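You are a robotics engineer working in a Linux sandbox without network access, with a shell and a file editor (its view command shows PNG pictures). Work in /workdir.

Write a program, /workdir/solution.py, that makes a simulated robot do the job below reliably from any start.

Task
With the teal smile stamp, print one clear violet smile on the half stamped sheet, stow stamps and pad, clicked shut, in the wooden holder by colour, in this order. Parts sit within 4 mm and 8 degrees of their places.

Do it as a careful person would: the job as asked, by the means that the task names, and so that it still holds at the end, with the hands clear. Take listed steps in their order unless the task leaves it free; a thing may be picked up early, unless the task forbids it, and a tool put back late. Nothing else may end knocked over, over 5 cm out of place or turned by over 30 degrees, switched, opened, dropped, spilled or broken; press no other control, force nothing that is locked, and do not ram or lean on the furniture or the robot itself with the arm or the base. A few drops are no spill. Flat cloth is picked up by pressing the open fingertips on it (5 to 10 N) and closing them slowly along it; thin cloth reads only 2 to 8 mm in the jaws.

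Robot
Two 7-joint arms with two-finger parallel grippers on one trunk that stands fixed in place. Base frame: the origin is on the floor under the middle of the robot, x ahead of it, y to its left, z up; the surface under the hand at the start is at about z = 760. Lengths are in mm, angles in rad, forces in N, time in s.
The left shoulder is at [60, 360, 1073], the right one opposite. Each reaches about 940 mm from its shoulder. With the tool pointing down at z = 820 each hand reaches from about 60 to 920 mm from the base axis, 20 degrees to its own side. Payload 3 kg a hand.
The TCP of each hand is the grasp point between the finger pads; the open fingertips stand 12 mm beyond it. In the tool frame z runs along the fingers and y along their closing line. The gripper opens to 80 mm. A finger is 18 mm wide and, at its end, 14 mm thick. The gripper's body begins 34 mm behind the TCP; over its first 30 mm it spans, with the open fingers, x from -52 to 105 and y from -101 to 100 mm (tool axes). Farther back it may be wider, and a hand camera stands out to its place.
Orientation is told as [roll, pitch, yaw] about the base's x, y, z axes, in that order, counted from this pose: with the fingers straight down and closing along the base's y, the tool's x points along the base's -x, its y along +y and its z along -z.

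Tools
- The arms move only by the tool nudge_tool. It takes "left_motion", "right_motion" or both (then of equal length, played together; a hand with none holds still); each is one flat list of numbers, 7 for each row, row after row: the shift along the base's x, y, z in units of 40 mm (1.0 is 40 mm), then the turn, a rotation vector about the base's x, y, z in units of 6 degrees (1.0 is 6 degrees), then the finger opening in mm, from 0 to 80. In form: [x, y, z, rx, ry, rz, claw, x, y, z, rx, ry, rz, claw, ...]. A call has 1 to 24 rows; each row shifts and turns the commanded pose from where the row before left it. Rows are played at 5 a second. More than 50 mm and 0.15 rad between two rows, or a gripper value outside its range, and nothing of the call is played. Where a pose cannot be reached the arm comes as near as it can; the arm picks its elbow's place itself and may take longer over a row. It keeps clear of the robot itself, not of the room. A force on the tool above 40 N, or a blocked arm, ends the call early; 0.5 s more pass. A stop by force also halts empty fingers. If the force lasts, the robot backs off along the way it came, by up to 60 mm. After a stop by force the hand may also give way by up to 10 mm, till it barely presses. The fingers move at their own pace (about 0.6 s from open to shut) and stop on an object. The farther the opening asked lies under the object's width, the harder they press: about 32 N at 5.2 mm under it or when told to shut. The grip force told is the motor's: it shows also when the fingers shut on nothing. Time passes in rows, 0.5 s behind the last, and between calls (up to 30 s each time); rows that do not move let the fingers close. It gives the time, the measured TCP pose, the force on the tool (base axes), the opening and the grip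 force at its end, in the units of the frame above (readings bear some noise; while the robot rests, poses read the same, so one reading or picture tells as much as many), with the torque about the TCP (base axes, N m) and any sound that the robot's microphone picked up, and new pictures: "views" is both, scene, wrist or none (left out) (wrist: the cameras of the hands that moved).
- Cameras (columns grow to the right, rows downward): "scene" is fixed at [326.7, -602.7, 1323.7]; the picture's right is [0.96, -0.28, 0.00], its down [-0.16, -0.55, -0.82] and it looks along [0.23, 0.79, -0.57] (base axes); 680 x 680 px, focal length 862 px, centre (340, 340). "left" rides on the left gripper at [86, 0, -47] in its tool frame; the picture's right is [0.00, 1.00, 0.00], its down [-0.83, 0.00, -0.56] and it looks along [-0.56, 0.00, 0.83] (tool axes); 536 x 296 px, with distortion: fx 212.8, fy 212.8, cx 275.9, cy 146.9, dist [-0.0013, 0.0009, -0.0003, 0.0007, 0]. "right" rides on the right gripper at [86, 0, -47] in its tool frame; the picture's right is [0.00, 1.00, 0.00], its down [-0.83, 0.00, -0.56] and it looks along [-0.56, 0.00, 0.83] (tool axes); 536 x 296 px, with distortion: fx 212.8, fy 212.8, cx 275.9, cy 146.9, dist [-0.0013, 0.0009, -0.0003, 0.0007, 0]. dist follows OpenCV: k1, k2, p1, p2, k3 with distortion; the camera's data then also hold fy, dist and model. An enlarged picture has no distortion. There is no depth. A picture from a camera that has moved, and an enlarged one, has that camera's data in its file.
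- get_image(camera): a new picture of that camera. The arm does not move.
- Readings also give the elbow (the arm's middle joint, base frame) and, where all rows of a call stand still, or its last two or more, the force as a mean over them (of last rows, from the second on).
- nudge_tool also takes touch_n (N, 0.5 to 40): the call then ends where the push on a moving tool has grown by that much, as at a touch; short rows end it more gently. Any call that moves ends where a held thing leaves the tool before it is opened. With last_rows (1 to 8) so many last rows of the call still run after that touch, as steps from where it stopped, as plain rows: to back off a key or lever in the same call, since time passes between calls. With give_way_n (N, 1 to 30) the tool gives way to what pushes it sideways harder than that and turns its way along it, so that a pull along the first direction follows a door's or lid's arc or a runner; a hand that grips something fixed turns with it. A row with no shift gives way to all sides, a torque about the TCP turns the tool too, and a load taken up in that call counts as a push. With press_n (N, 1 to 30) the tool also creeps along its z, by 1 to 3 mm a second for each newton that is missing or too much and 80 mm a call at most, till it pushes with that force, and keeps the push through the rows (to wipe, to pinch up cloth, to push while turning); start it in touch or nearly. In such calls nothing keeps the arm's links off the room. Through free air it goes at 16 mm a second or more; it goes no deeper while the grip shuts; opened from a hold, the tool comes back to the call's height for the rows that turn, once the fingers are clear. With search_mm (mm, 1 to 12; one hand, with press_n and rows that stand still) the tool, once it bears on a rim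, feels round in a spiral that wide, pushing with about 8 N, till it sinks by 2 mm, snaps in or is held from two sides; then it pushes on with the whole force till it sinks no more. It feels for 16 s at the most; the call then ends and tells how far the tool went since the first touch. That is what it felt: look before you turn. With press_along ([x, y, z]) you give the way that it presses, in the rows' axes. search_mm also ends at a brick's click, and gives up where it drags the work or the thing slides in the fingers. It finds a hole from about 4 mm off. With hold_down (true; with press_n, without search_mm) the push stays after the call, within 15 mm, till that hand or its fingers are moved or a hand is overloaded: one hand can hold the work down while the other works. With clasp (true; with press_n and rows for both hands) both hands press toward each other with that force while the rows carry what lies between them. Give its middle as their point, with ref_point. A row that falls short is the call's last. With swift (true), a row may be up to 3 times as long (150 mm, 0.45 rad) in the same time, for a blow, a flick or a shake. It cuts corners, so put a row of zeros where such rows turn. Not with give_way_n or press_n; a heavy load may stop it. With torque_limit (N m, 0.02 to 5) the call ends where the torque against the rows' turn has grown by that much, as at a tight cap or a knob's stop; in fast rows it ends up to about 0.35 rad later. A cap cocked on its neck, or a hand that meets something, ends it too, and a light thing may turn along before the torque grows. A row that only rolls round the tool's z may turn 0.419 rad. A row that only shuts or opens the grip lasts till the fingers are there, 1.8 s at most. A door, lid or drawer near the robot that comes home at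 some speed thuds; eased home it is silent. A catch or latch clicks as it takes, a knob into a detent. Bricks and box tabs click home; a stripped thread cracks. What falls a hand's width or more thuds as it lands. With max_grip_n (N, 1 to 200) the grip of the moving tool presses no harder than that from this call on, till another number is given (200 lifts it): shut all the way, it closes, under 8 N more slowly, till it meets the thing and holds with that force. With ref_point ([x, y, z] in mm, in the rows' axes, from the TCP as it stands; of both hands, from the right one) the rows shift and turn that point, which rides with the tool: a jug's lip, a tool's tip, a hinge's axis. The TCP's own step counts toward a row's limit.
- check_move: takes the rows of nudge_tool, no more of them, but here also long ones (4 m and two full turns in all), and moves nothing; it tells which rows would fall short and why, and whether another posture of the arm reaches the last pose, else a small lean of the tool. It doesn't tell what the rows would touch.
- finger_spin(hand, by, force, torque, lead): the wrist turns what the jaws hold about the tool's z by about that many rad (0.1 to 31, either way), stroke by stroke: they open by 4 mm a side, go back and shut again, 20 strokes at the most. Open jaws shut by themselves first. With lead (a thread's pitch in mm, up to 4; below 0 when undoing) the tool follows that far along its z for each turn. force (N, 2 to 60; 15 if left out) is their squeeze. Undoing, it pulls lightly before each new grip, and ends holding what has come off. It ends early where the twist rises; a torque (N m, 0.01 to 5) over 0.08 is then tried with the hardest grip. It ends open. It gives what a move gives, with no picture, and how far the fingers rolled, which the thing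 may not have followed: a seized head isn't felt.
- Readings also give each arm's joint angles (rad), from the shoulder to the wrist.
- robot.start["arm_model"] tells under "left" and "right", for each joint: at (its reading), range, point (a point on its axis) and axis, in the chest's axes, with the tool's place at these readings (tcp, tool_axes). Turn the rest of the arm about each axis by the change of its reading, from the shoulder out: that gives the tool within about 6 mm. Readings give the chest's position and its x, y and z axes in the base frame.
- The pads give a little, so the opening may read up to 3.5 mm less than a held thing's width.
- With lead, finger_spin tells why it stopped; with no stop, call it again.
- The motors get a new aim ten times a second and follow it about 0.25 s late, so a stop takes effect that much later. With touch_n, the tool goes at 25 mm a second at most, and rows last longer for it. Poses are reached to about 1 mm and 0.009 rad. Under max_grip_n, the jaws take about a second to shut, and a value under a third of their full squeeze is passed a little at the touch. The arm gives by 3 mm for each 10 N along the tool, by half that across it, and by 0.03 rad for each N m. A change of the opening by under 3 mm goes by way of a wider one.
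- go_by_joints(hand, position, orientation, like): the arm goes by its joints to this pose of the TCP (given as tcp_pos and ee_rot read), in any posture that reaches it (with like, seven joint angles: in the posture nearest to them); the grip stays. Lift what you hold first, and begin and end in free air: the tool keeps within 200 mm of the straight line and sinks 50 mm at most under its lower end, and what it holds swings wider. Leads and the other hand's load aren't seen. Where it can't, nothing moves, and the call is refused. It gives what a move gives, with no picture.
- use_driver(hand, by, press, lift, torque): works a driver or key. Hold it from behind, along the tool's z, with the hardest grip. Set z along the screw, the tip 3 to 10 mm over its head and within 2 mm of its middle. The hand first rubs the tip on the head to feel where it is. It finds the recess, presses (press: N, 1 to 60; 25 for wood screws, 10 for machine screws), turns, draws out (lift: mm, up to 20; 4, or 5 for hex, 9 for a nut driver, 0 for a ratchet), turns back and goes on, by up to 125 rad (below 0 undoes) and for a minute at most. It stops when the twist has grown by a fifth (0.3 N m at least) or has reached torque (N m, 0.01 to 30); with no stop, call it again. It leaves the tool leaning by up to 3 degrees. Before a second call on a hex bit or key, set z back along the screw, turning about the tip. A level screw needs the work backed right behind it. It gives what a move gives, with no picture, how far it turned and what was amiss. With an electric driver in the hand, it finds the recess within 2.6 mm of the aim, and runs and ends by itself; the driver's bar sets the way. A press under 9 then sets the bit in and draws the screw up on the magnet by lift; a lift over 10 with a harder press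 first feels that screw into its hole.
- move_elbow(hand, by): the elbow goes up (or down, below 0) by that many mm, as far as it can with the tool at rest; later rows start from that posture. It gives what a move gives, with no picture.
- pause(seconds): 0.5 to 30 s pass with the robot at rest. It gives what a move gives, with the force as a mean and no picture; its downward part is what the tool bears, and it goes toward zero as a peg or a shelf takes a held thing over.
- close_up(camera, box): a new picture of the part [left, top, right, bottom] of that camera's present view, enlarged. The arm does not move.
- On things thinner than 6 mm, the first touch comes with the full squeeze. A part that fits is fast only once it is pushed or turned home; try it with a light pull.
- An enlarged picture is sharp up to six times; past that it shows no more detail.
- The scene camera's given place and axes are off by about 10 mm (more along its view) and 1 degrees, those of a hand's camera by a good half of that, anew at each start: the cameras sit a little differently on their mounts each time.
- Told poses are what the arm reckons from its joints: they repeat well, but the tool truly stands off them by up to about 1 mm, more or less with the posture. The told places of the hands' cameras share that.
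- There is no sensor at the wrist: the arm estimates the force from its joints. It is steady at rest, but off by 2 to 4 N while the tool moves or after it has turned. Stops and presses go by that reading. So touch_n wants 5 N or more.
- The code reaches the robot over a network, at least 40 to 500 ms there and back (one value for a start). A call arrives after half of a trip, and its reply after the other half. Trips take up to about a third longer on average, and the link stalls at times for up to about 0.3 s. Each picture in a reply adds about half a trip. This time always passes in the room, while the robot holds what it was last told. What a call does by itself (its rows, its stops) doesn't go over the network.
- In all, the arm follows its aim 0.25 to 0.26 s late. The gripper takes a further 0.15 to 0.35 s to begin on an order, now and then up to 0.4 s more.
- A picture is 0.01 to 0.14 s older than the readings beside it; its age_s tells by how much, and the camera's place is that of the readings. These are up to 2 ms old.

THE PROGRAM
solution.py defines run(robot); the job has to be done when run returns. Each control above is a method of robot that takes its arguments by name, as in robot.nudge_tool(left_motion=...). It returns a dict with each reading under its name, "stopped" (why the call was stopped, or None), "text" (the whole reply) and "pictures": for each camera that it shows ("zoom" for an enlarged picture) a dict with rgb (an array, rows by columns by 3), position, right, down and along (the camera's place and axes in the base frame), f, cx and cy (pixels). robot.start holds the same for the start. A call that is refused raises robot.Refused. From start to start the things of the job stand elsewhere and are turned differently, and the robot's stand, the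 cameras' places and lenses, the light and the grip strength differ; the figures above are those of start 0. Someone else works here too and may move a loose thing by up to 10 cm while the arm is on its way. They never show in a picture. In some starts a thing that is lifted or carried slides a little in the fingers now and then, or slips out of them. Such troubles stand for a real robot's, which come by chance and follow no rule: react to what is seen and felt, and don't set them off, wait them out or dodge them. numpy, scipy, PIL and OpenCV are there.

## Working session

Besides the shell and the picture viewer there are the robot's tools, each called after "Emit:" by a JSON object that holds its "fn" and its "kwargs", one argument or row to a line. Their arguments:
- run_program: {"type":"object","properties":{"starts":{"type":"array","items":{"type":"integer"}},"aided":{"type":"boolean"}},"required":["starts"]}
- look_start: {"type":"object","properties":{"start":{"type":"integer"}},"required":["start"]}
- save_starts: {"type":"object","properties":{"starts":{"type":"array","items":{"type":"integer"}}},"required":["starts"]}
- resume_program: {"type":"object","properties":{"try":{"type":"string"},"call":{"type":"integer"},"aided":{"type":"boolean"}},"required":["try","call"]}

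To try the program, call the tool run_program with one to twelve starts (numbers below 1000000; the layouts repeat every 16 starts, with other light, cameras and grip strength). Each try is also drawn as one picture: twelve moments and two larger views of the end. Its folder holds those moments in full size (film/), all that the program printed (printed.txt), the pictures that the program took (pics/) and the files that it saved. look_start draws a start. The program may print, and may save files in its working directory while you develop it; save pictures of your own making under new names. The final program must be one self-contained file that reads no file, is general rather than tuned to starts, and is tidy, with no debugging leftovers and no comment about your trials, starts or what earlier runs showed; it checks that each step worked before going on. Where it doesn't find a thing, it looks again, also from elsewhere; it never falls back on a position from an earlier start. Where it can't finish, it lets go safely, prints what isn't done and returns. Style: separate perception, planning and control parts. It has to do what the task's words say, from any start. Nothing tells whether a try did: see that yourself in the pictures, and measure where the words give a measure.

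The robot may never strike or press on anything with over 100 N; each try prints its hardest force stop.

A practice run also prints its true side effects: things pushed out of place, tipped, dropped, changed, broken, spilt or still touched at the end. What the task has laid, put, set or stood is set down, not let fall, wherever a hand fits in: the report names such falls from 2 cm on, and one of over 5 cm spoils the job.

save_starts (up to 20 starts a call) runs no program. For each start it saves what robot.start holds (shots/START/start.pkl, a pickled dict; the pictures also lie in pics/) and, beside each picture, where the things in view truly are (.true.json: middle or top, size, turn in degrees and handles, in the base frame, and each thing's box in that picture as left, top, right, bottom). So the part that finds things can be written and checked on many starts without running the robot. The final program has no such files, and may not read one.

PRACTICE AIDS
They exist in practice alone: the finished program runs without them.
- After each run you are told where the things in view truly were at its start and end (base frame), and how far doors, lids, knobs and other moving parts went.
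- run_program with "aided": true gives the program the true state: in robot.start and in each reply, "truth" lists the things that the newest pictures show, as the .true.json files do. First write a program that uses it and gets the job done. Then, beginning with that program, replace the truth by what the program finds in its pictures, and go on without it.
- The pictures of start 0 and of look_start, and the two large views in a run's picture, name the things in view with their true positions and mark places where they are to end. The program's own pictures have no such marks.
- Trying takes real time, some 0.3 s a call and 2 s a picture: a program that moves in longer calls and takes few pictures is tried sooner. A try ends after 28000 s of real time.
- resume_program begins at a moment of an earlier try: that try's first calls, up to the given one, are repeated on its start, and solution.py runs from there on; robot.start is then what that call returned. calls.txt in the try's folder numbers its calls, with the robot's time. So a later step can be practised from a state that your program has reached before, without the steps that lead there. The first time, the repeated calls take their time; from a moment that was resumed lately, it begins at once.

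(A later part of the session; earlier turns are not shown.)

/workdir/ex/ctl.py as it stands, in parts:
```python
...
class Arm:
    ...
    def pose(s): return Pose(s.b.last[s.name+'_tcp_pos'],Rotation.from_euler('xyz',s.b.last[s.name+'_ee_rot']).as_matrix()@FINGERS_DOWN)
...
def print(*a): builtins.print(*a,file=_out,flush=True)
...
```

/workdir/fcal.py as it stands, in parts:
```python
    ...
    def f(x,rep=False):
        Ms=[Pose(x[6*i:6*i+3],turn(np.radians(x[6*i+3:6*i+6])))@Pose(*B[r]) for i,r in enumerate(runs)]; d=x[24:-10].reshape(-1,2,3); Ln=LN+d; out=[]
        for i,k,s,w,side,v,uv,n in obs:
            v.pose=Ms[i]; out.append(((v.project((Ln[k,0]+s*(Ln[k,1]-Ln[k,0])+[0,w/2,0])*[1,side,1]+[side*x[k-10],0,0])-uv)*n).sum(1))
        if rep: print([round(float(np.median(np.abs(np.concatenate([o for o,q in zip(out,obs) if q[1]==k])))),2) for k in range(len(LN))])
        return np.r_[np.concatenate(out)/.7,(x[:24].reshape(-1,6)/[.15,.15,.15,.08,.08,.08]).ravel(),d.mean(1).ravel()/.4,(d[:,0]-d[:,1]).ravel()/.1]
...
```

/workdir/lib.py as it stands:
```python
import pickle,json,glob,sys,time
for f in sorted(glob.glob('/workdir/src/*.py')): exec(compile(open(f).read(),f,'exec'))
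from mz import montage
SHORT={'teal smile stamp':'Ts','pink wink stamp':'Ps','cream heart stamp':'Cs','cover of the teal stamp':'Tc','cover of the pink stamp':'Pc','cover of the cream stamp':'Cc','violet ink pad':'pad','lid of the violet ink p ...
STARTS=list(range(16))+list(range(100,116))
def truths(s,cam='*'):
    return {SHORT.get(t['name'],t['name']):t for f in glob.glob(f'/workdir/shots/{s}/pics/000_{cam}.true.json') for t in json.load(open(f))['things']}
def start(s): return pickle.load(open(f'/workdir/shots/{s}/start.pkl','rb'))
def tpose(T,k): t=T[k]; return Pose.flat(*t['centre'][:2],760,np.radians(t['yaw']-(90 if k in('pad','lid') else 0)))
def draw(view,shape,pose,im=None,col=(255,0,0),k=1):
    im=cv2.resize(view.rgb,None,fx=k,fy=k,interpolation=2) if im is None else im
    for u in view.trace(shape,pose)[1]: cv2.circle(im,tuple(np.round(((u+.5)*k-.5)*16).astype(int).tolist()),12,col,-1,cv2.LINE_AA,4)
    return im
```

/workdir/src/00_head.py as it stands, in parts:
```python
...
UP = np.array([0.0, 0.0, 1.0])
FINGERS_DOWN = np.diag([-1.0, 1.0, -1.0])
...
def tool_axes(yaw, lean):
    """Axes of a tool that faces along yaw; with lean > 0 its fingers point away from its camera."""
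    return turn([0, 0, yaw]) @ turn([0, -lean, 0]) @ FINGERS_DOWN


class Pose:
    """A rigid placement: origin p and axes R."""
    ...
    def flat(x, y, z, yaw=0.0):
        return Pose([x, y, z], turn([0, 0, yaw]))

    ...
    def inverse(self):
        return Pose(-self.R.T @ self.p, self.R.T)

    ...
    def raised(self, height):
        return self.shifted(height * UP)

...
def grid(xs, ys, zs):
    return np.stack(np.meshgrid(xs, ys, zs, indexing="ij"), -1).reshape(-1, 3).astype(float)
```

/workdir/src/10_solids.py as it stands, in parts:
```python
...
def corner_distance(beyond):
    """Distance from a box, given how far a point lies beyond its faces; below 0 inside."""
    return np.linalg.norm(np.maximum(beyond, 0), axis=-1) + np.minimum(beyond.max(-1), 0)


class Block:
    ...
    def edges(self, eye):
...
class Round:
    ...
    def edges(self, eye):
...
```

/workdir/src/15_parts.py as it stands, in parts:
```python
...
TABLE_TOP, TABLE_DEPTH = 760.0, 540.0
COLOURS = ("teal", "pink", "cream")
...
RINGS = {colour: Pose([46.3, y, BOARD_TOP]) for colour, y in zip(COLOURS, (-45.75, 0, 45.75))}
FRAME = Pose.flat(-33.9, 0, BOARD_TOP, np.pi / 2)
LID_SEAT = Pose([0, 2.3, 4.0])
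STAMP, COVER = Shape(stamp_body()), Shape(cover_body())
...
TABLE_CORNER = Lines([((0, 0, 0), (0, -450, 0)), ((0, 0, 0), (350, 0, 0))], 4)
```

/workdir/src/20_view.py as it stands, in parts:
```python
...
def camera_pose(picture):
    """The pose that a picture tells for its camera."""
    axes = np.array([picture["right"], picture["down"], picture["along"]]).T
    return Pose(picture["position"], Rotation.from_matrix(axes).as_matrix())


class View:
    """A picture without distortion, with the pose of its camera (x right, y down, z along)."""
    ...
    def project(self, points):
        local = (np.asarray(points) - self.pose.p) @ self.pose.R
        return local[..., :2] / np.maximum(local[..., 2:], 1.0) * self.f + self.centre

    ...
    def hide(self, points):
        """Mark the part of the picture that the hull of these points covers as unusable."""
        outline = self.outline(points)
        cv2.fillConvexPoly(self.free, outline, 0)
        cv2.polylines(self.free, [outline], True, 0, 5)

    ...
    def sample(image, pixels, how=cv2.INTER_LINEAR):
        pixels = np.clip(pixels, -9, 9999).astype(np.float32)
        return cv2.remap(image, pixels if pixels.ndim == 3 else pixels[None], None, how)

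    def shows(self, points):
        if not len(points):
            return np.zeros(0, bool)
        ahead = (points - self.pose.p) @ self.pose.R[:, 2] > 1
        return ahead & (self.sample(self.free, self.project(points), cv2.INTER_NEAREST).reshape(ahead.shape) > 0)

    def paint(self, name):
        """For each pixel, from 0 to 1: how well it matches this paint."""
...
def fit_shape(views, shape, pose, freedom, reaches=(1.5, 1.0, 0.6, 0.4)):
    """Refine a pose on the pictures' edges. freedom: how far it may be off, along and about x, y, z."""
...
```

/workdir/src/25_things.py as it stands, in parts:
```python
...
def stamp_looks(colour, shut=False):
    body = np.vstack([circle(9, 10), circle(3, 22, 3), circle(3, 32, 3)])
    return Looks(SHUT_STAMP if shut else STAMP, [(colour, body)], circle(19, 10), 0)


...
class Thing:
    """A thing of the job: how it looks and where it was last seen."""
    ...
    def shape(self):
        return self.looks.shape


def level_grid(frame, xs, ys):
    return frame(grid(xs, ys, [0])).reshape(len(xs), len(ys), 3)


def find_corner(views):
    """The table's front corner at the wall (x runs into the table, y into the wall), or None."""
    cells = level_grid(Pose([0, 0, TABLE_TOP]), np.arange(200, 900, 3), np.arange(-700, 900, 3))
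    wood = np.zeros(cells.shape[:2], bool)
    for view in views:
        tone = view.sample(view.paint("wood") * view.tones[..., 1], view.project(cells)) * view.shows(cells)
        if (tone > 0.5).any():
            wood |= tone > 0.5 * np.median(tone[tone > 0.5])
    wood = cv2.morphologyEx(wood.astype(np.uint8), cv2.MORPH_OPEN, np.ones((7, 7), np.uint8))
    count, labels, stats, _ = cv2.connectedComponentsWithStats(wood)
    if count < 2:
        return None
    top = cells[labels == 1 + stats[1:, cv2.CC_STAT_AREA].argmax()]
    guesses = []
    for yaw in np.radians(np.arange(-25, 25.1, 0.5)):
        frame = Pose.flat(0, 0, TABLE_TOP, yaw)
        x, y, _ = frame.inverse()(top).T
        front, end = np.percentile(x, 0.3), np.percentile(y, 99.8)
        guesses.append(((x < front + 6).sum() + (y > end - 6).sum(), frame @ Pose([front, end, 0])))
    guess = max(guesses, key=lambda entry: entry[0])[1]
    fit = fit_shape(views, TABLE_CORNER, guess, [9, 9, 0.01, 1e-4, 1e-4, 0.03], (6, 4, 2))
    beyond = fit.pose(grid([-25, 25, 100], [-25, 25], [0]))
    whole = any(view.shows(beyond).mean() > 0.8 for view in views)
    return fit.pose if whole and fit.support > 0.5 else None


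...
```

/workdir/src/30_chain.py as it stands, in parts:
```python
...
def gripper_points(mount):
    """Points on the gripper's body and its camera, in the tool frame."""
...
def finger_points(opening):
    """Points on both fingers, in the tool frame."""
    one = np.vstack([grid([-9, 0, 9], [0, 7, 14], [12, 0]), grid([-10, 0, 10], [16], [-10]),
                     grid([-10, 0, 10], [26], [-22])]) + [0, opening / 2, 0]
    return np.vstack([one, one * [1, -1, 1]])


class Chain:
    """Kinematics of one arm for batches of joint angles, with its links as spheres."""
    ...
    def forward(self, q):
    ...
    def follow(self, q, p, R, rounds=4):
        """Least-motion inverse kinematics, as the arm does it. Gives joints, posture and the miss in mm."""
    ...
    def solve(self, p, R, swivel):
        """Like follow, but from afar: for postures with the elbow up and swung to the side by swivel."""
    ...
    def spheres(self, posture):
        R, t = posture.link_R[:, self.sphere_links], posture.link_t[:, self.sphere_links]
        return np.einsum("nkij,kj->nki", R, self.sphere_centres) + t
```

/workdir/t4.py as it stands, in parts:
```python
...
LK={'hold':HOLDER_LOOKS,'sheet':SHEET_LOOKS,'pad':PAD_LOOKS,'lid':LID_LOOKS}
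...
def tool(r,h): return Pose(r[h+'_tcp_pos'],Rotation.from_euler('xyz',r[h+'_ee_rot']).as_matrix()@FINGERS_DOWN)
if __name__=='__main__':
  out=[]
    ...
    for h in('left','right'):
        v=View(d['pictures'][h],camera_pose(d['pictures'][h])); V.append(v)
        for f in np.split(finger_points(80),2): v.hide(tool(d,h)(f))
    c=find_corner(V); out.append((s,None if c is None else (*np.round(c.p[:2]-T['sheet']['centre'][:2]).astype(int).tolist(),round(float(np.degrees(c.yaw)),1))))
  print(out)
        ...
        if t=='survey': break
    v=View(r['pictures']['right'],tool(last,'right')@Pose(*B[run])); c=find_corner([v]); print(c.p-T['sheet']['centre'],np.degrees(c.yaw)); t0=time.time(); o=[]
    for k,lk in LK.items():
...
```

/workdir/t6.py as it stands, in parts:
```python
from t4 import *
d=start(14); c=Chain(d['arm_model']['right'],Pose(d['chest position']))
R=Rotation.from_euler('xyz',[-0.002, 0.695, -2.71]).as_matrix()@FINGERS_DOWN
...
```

```bash
cd /workdir && python3 - <<'E'
s=open('src/25_things.py').read()
a=s.index('def find_corner'); b=s.index('    wood = cv2.morphologyEx')
s=s[:a]+'''def find_corner(view):
    """The table's front corner at the wall (x runs into the table, y into the wall), or None."""
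    cells = level_grid(Pose([0, 0, TABLE_TOP]), np.arange(200, 900, 3), np.arange(-700, 900, 3))
    tone = view.sample(view.paint("wood") * view.tones[..., 1], view.project(cells)) * view.shows(cells)
    if (tone > 0.5).sum() < 500:
        return None
    wood = tone > 0.5 * np.median(tone[tone > 0.5])
'''+s[b:]
s=s.replace("fit_shape(views, TABLE_CORNER","fit_shape([view], TABLE_CORNER")
s=s.replace('''    beyond = fit.pose(grid([-25, 25, 100], [-25, 25], [0]))
    whole = any(view.shows(beyond).mean() > 0.8 for view in views)
    return fit.pose if whole and fit.support > 0.5 else None''','''    beyond = (grid([-20], np.arange(-400, 0, 20), [0]), grid(np.arange(0, 400, 20), [20], [0]))
    both_edges = all(view.shows(fit.pose(points)).mean() > 0.35 for points in beyond)
    return fit.pose if both_edges and fit.support > 0.62 else None''')
open('src/25_things.py','w').write(s)
E
sed -i 's/c=find_corner(V)/c=find_corner(V[0])/; s/find_corner(\[v\])/find_corner(v)/' t4.py; python3 t4.py | head -1
cat > src/35_plan.py <<'E'


# ======================================================================================
# Planning: grips, postures and paths
# ======================================================================================

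# A site is where a handled thing is to be picked or put: any of the goals will do, each at its price.
# The hand looks at the target first, comes loaded or empty, and needs room for the opening.
Site = namedtuple("Site", "target goals prices opening loaded")
Visit = namedtuple("Visit", "cost goal hover look joints")
Hand = namedtuple("Hand", "arm body fingers load")

CARRY_HEIGHT = 56.0
NOTHING = np.zeros((0, 3))


def worry(gap, least, ample):
    """A cost that is 0 for an ample gap, 1 for the least allowed and endless below that."""
    return np.where(gap < least, np.inf, np.clip((ample - gap) / (ample - least), 0, 1) ** 2)


def stamp_grips():
    """Poses of a stamp in the tool frame, each with its price: upright is best, leaning reaches farther."""
    grips = []
    for degrees, height, depth in [(0, 29, 2), (-12, 29, 3), (12, 29, 3), (-22, 29, 3), (22, 30, 5), (-32, 29, 4),
                                   (32, 32, 9), (-40, 31, 9), (-50, 31, 7), (-60, 32, 8)]:
        R = tool_axes(0, np.radians(degrees))
        grips.append((abs(degrees) / 25 + depth / 10, Pose(height * UP - depth * R[:, 2], R).inverse()))
    return grips


def lid_grips(lid=Pose()):
    """Poses in the tool frame of a thing that is held across this lid, each with its price."""
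    grips = []
    for degrees, along in itertools.product((0, -15, 15, -28, -40), (0, -20, 20)):
        lean = np.radians(degrees)
        tool = Pose([along, 0, 4.8 + 12 * np.cos(lean) + 8.5 * abs(np.sin(lean))], tool_axes(0, lean))
        grips.append((abs(degrees) / 10 + abs(along) / 8, (lid @ tool).inverse()))
    return grips


def turned(pose, symmetry):
    """The poses in which a thing with this symmetry fills the same place."""
    return [pose @ Pose.flat(0, 0, 0, yaw) for yaw in np.arange(0, 2 * np.pi - 0.01, symmetry or np.pi / 16)]


class Room:
    """What the arms have to keep clear of."""

    WALL_LEAD = 38.0

    def __init__(self, things):
        self.corner, self.things = None, things

    def wall_gap(self, points):
        x, y, _ = np.moveaxis(self.corner.inverse()(points), -1, 0)
        return np.minimum(corner_distance(np.stack([-self.WALL_LEAD - x, -y], -1)), TABLE_DEPTH + 10 - x)

    def table_gap(self, points, spared=None):
        """Distance from the table and from the things on it, exact up to 30 mm."""
        gap = points[..., 2] - TABLE_TOP
        for thing in self.things:
            if thing is not spared and thing.pose is not None:
                near = ((points - thing.pose.p) ** 2).sum(-1) < (thing.shape.radius + 30) ** 2
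                gap[near] = np.minimum(gap[near], thing.shape.gap(thing.pose.inverse()(points[near])))
        return gap


class Planner:
    """Chooses arms, grips, postures and paths. While one arm moves, the other is taken to be at rest."""

    SWIVELS = np.array([0, -0.4, 0.4, -0.9, 0.9])
    LOOK_SHIFTS = np.array([(0, 0, 0), (35, 0, 5), (-40, 0, 5), (60, 0, 40), (0, 0, 50), (-80, 0, 20),
                            (10, 95, 10), (10, -95, 10), (35, 0, 120)], float)
    REGRIP_PRICE = 12.0

    def __init__(self, chains, mounts, room):
        self.chains, self.mounts, self.room = chains, mounts, room
        self.rests = {arm: chain.solve(chain.shoulder + np.array([[200.0, 0, 0]]), FINGERS_DOWN[None], 0)[0][0]
                      for arm, chain in chains.items()}
        self.resting = {arm: chain.spheres(chain.forward(self.rests[arm][None]))[0] for arm, chain in chains.items()}
        self.random = np.random.default_rng(0)

    def hand(self, arm, opening, load=NOTHING):
        return Hand(arm, gripper_points(self.mounts[arm]), finger_points(opening), load)

    def tool_cost(self, hand, p, R, spared=None, floor=None):
        """For each tool pose: how near hand and load come to anything, or to a floor that they are to stay above."""
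        cost = np.zeros(len(p))
        for points, least, ample in ((hand.body, 4, 22), (hand.fingers, 1, 12), (hand.load, 6, 18)):
            if len(points):
                placed = points @ R.transpose(0, 2, 1) + p[:, None]
                cost += 3 * worry(self.room.wall_gap(placed).min(1), 6, 40)
                cost += 2 * worry(self.room.table_gap(placed, spared).min(1), least, ample)
                if floor:
                    cost += worry(placed[..., 2].min(1) - floor, 0, 8)
        return cost

    def arm_cost(self, arm, q, posture):
        """For each posture: how near it comes to the joints' ends, to full stretch, to the room and the other arm."""
        chain = self.chains[arm]
        centres, radii = chain.spheres(posture), chain.sphere_radii
        other = next(spheres for name, spheres in self.resting.items() if name != arm)
        apart = np.linalg.norm(centres[:, ::2, None] - other[::2], axis=3).min((1, 2))
        ends = np.minimum(q - chain.range[:, 0], chain.range[:, 1] - q).min(1)
        return (worry(ends, 0.1, 0.45) + 4 * worry(q[:, 3], 0.6, 1.2) + 2 * worry(apart, 140, 230)
                + 4 * worry((self.room.wall_gap(centres) - radii).min(1), 6, 55)
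                + worry((centres[..., 2] - radii).min(1) - TABLE_TOP, 42, 75))

    def blind_view(self, hand):
        """An empty picture of the hand's camera in the tool frame, with what fingers and load cover marked."""
        view = View({"rgb": np.zeros((148, 268, 3)), "f": 110.0, "cx": 134.0, "cy": 74.0}, self.mounts[hand.arm])
        for points in (*np.split(hand.fingers, 2), hand.load):
            if len(points):
                view.hide(points)
        return view

    def _looks(self, hand, hovers, R, thing, target):
        """For each hovering pose, the two best places to look at the target from, and their costs."""
        ahead = np.cross(R[:, :, 1], UP)
        shifts = self.LOOK_SHIFTS @ np.stack([ahead, R[:, :, 1], 0 * ahead + UP], 1)
        every_R = np.repeat(R, shifts.shape[1], 0)
        cost = np.max([self.tool_cost(hand, (hovers[:, None] + part * shifts).reshape(-1, 3), every_R, thing)
                       for part in (0.5, 1)], 0).reshape(shifts.shape[:2])
        cost += np.linalg.norm(self.LOOK_SHIFTS, axis=1) / 300
        looks = hovers[:, None] + shifts
        if target is not None:
            outline = target.pose(target.shape.edges(1000 * UP)[0])
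            outline = outline[np.linspace(0, len(outline) - 1, 40).astype(int)]
            local = (outline - looks.reshape(-1, 1, 3)) @ every_R
            cost += 4 * (1 - self.blind_view(hand).shows(local).mean(1)).reshape(cost.shape)
        best = np.argsort(cost, axis=1)[:, :2]
        return np.take_along_axis(looks, best[..., None], 1), np.take_along_axis(cost, best, 1)

    def visit(self, arm, thing, grip, site):
        """The cheapest way for this arm and grip to look at a site and come down on it, or None."""
        tools = [goal @ grip.inverse() for goal in site.goals]
        p, R = np.array([tool.p for tool in tools]), np.array([tool.R for tool in tools])
        bare, loaded = self.hand(arm, site.opening), self.hand(arm, site.opening, grip(thing.shape.hull))
        cost = site.prices + np.max([self.tool_cost(bare, p + height * UP, R, thing) for height in (0, 15, 35)], 0)
        goals = np.flatnonzero(np.isfinite(cost))
        if not len(goals):
            return None
        p, R, cost = p[goals], R[goals], cost[goals]
        lowest = (R[:, 2] @ np.vstack(loaded[1:]).T).min(1) + p[:, 2]
        hovers = p + np.outer(CARRY_HEIGHT + np.maximum(TABLE_TOP - lowest, 0), UP)
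        looks, look_costs = self._looks(loaded if site.loaded else bare, hovers, R, thing, site.target)
        tool, look, swivel = grid(range(len(p)), range(2), range(len(self.SWIVELS))).astype(int).T
        chain, R = self.chains[arm], R[tool]
        cost = cost[tool] + look_costs[tool, look]
        q, posture, miss = chain.solve(p[tool], R, self.SWIVELS[swivel])
        strain = self.arm_cost(arm, q, posture) + worry(-miss, -0.3, -0.1)
        cost += 0.5 * q[:, 2] ** 2 + 0.2 * q[:, 4] ** 2 + 0.03 * np.abs(q[:, 6])
        for stop in (hovers[tool], looks[tool, look]):
            before = q
            q, posture, miss = chain.follow(q, stop, R, 5)
            leap = np.abs(q - before).max(1)
            strain = np.maximum(strain, self.arm_cost(arm, q, posture) + worry(-miss, -0.3, -0.1) + worry(-leap, -1, -0.6))
        best = np.argmin(cost + strain)
        if not np.isfinite(cost[best] + strain[best]):
            return None
        return Visit(cost[best] + strain[best], goals[tool[best]], Pose(hovers[tool[best]], R[best]),
                     Pose(looks[tool[best], look[best]], R[best]), q[best])

    def choose_grip(self, thing, grips, sites, busy=None):
        """The arm and grip that serve the sites best in their order, and how many they serve; or None."""
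        best, least = None, np.inf
        for (price, grip), arm in itertools.product(sorted(grips, key=lambda entry: entry[0]), ("right", "left")):
            total, served = price + 0.5 * (arm != busy), 0
            while served < len(sites) and total < least:
                visit = self.visit(arm, thing, grip, sites[served])
                if visit is None:
                    total += self.REGRIP_PRICE * (len(sites) - served) if served else np.inf
                    break
                total, served = total + visit.cost, served + 1
            if total < least:
                best, least = (arm, grip, served), total
        return best

    def viewpoint(self, hand, spot, yaws, lean, distance):
        """Pose and joints for a look at a spot, with the first of these yaws that suits the arm; or None."""
        mount = self.mounts[hand.arm]
        rank, swivel, _ = grid(range(len(yaws)), self.SWIVELS, [0]).T
        R = np.array([tool_axes(yaws[int(k)], lean) for k in rank])
        p = spot - R @ mount([0, 0, distance])
        q, posture, miss = self.chains[hand.arm].solve(p, R, swivel)
        cost = (self.arm_cost(hand.arm, q, posture) + worry(-miss, -0.3, -0.1) + 0.3 * rank + 0.5 * swivel ** 2
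                + 3 * self.tool_cost(hand, p, R, floor=TABLE_TOP + CARRY_HEIGHT))
        best = cost.argmin()
        return (Pose(p[best], R[best]), q[best]) if np.isfinite(cost[best]) else None

    def _route_costs(self, hand, routes):
        parts = np.linspace(0, 1, 40 // routes.shape[1] + 8)[1:, None]
        q = (routes[:, :-1, None] + parts * np.diff(routes, axis=1)[:, :, None]).reshape(-1, 7)
        posture = self.chains[hand.arm].forward(q)
        cost = self.arm_cost(hand.arm, q, posture).reshape(len(routes), -1)
        open_still = np.repeat(np.isfinite(cost).all(1), cost.shape[1])
        cost.reshape(-1)[open_still] += self.tool_cost(hand, posture.p[open_still], posture.R[open_still],
                                                       floor=TABLE_TOP + STAMP.height + 4)
        length = np.linalg.norm(np.diff(posture.p.reshape(len(routes), -1, 3), axis=1), axis=2).sum(1)
        return cost.max(1) + cost.mean(1) + length / 500 + 0.15 * routes.shape[1]

    def route(self, hand, start, end):
        """The postures to pass, on straight lines of the joints, from start to end; or None."""
        chain = self.chains[hand.arm]
        lifts = np.array([25.0, 60.0, 130.0])

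        def lifted(q):
            now = chain.forward(q[None])
            return chain.follow(np.tile(q, (len(lifts), 1)), now.p + np.outer(lifts, UP), now.R)[0]

        def between(count, spread):
            share = np.clip(self.random.random((count, 1)) + self.random.normal(0, 0.25, (count, 7)), 0, 1)
            return start + share * (end - start) + self.random.normal(0, spread, (count, 7))

        def candidates():
            yield np.zeros((1, 0, 7))
            yield np.vstack([lifted(start), lifted((start + end) / 2), lifted(end)])[:, None]
            pairs = np.array(list(itertools.product(lifted(start), lifted(end))))
            yield pairs
            for spread in (0.15, 0.3, 0.3, 0.5, 0.5):
                yield between(60, spread)[:, None]
                yield np.stack([between(60, spread), between(60, spread)], 1)
                ends = pairs[self.random.integers(len(pairs), size=60)]
                yield np.stack([ends[:, 0], between(60, spread), ends[:, 1]], 1)

        best, least = None, np.inf
        at_ends = self._route_costs(hand, np.array([[start, start], [end, end]])).max()
        for effort, stops in enumerate(candidates()):
            routes = np.concatenate([np.tile(start, (len(stops), 1, 1)), stops, np.tile(end, (len(stops), 1, 1))], 1)
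            costs = self._route_costs(hand, routes)
            if costs.min() < least:
                best, least = routes[costs.argmin(), 1:], costs.min()
            if least < min(at_ends, 8) + 1.2 + 0.5 * effort:
                break
        return best
E
cat > t7.py <<'E'
from t4 import *
def world(s):
    d=start(s); T=truths(s); T['sheet']['yaw']=7
    th={k:Thing(k,LK[k]) for k in LK}
    for k in th: th[k].pose=tpose(T,k)
    room=Room(list(th.values())); room.corner=Pose(th['sheet'].pose.p+[-180,587,0])
    ch={h:Chain(d['arm_model'][h],Pose(d['chest position'])) for h in('left','right')}
    P=Planner(ch,{h:tool(d,h).inverse()@camera_pose(d['pictures'][h]) for h in ch},room)
    return d,th,P
def lean(grip): return int(round(np.degrees(np.arcsin(grip.inverse().R[0,2])))),int(grip.inverse().p[0])
if __name__=='__main__':
  for s in map(int,sys.argv[1:]):
    d,th,P=world(s); t0=time.time(); H=th['hold']; busy='right'; out=[]; Q=dict(P.rests)
    def do(t,grips,sites):
        r=P.choose_grip(t,grips,sites,busy)
        if r is None: out.append(f'{t.name} NONE'); return
        arm,g,n=r; V=[P.visit(arm,t,g,x) for x in sites[:n]]; ro=''; keep=t.pose
        for v,x in zip(V,sites):
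            if x.loaded: t.pose=None
            R=P.route(P.hand(arm,x.opening,g(t.shape.hull) if x.loaded else NOTHING),Q[arm],v.joints); ro+='X' if R is None else str(len(R)); Q[arm]=P.chains[arm].follow(v.joints[None],v.hover.p[None],v.hover.R[None],6)[0][0]
        out.append(f"{t.name} {arm[0]}{lean(g)} {'' if n==len(sites) else 'RELAY'}{[round(float(v.cost),1) for v in V]} {ro}".replace(', ',','))
    for c,k in zip(COLOURS,'TPC'):
        t=th[k+'s']; S=[Site(t,turned(t.pose,0),0,36,False)]
        if k=='T': S+=[Site(th['pad'],turned(th['pad'].pose.raised(11.4),0),0,18,True),Site(None,turned(th['sheet'].pose@Pose([-100,0,0]),0),0,18,True)]
        S+=[Site(th[k+'c'],turned(th[k+'c'].pose.raised(2),0),0,18,True),Site(H,turned(H.pose@RINGS[c].raised(2),0),0,30,True)]
        do(t,stamp_grips(),S); t.pose=H.pose@RINGS[c]; t.looks=stamp_looks(c,True); th[k+'c'].pose=None
    t=th['lid']; do(t,lid_grips(),[Site(t,turned(t.pose,np.pi),0,72,False),Site(th['pad'],turned(th['pad'].pose@LID_SEAT,np.pi),0,59,True),Site(H,[f@LID_SEAT for f in turned(H.pose@FRAME,np.pi)],0,68,True)])
    print(s,' | '.join(out),round(time.time()-t0))
E
(OMP_NUM_THREADS=1 python3 t7.py 0 1 2 3 4 5 6 7 > o1 2>&1 & OMP_NUM_THREADS=1 python3 t7.py 8 9 10 11 12 13 14 15 > o2 2>&1; wait; cat o1 o2 | tail -30)
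```

```text
[(0, (-181, 587, -0.0)), (1, (-183, 586, -0.8)), (2, (-185, 590, -0.3)), (3, (-183, 590, 0.3)), (4, (-182, 592, 0.1)), (5, (-186, 588, -0.4)), (6, (-188, 593, -0.1)), (7, None), (8, (-178, 586, -0.2)), (9, (-170, 584, 0.5)), (10, (-180, 584, -0.2)), (11, (-178, 590, 0.5)), (12, (-175, 584, -0.4)), (13, (-177, 594, 0.2)), (14, (-188, 590, -0.0)), (15, None), (100, None), (101, (-176, 594, -0.4)), (102, (-177, 589, 0.0)), (103, None), (104, (-181, 588, 0.5)), (105, (-177, 593, 0.3)), (106, (-181, 589, 0.2)), (107, (-186, 588, 0.1)), (108, (-175, 590, -0.0)), (109, (-184, 593, -0.2)), (110, (-180, 584, 0.3)), (111, None), (112, (-181, 587, -0.1)), (113, (-187, 589, -0.0)), (114, (-188, 591, -0.5)), (115, (-170, 582, 0.1))]
0 Ts r(0,0) [0.0,0.0,0.0,0.0,0.3] 11111 | Ps r(12,0) [0.0,0.0,0.1] 112 | Cs l(12,0) [0.1,0.0,0.2] 311 | lid l(-15,0) [1.0,2.0,4.5] 112 8
1 Ts r(0,0) [0.1,0.0,0.0,0.0,0.2] 11111 | Ps r(12,0) [0.0,0.0,0.0] 112 | Cs r(-32,2) [0.6,0.1,1.1] 122 | lid r(-15,0) [1.0,1.9,4.1] 111 8
2 Ts r(12,0) [0.0,0.0,0.0,0.0,0.1] 11111 | Ps r(12,0) [0.0,0.1,0.1] 121 | Cs l(22,-1) [0.7,0.0,0.3] 321 | lid l(-28,0) [3.3,3.0,5.9] 122 9
3 Ts r(0,0) [0.2,0.0,0.0,0.0,0.2] 11111 | Ps r(12,0) [0.0,0.1,0.1] 112 | Cs r(-40,5) [0.4,0.3,0.2] 121 | lid r(0,0) [0.9,2.6,7.8] 111 6
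4 Ts r(22,-1) [0.0,0.0,0.1,0.0,3.7] 11111 | Ps r(12,0) [0.0,0.0,0.8] 111 | Cs r(0,0) [0.1,0.0,0.3] 111 | lid r(15,0) [0.9,1.8,2.9] 111 12
5 Ts l(12,0) [0.0,0.0,0.0,0.0,0.1] 21111 | Ps l(0,0) [0.0,0.2,0.2] 111 | Cs l(22,-1) [0.3,0.0,0.2] 111 | lid l(15,0) [2.5,1.8,5.0] 112 11
6 Ts l(12,0) [0.0,0.0,0.0,0.0,0.2] 21111 | Ps l(12,0) [0.0,0.2,0.1] 111 | Cs l(-22,1) [0.6,0.1,0.8] 121 | lid l(15,-19) [1.5,1.8,2.5] 111 13
7 Ts l(32,-4) [0.4,0.2,1.6,0.3,3.3] 31112 | Ps r(22,-1) [0.0,0.0,0.6] 111 | Cs r(-32,2) [0.2,0.1,0.3] 122 | lid r(15,0) [0.9,1.8,3.4] 111 19
8 Ts l(0,0) [0.2,0.0,0.0,0.0,0.3] 21111 | Ps r(12,0) [0.0,0.0,0.0] 111 | Cs l(-22,1) [0.2,0.1,0.4] 121 | lid l(15,0) [0.9,1.8,3.2] 111 7
9 Ts r(0,0) [0.0,0.0,0.0,0.0,0.2] 11111 | Ps r(0,0) [0.0,0.0,0.4] 111 | Cs r(-40,5) [0.3,0.2,0.5] 122 | lid r(-15,0) [0.9,2.0,4.9] 121 6
10 Ts r(12,0) [0.0,0.0,0.0,0.0,0.1] 11111 | Ps l(12,0) [0.0,1.4,0.1] 221 | Cs l(-12,0) [0.4,0.0,0.1] 111 | lid l(15,0) [4.0,1.8,3.1] 111 10
11 Ts l(-40,5) [0.1,0.4,0.6,0.2,1.7] 32221 | Ps l(22,-1) [0.0,0.3,0.7] 121 | Cs r(-32,2) [0.5,0.2,0.3] 122 | lid r(-15,0) [0.9,2.1,3.7] 111 18
12 Ts l(0,0) [0.0,0.0,0.0,0.0,0.2] 11111 | Ps l(0,0) [0.0,0.0,0.2] 111 | Cs l(22,-1) [0.1,0.1,0.2] 111 | lid l(0,0) [0.9,2.7,3.2] 111 7
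13 Ts r(12,0) [0.0,0.0,0.0,0.0,0.3] 11111 | Ps l(22,-1) [0.0,0.8,0.1] 221 | Cs r(32,-4) [0.4,0.3,1.8] 111 | lid l(-28,0) [1.8,2.8,4.4] 112 13
14 Ts r(12,0) [0.3,0.0,0.0,0.0,0.2] 11111 | Ps r(22,-1) [0.1,0.1,0.1] 121 | Cs l(-40,5) [1.5,0.3,0.7] 322 | lid l(15,0) [1.8,1.9,3.5] 111 15
15 Ts l(0,0) [0.0,0.0,0.1,0.0,0.5] 31111 | Ps l(12,0) [0.0,0.1,0.4] 111 | Cs l(12,0) [0.1,0.0,1.9] 112 | lid l(15,0) [1.1,1.8,3.4] 111 19
```

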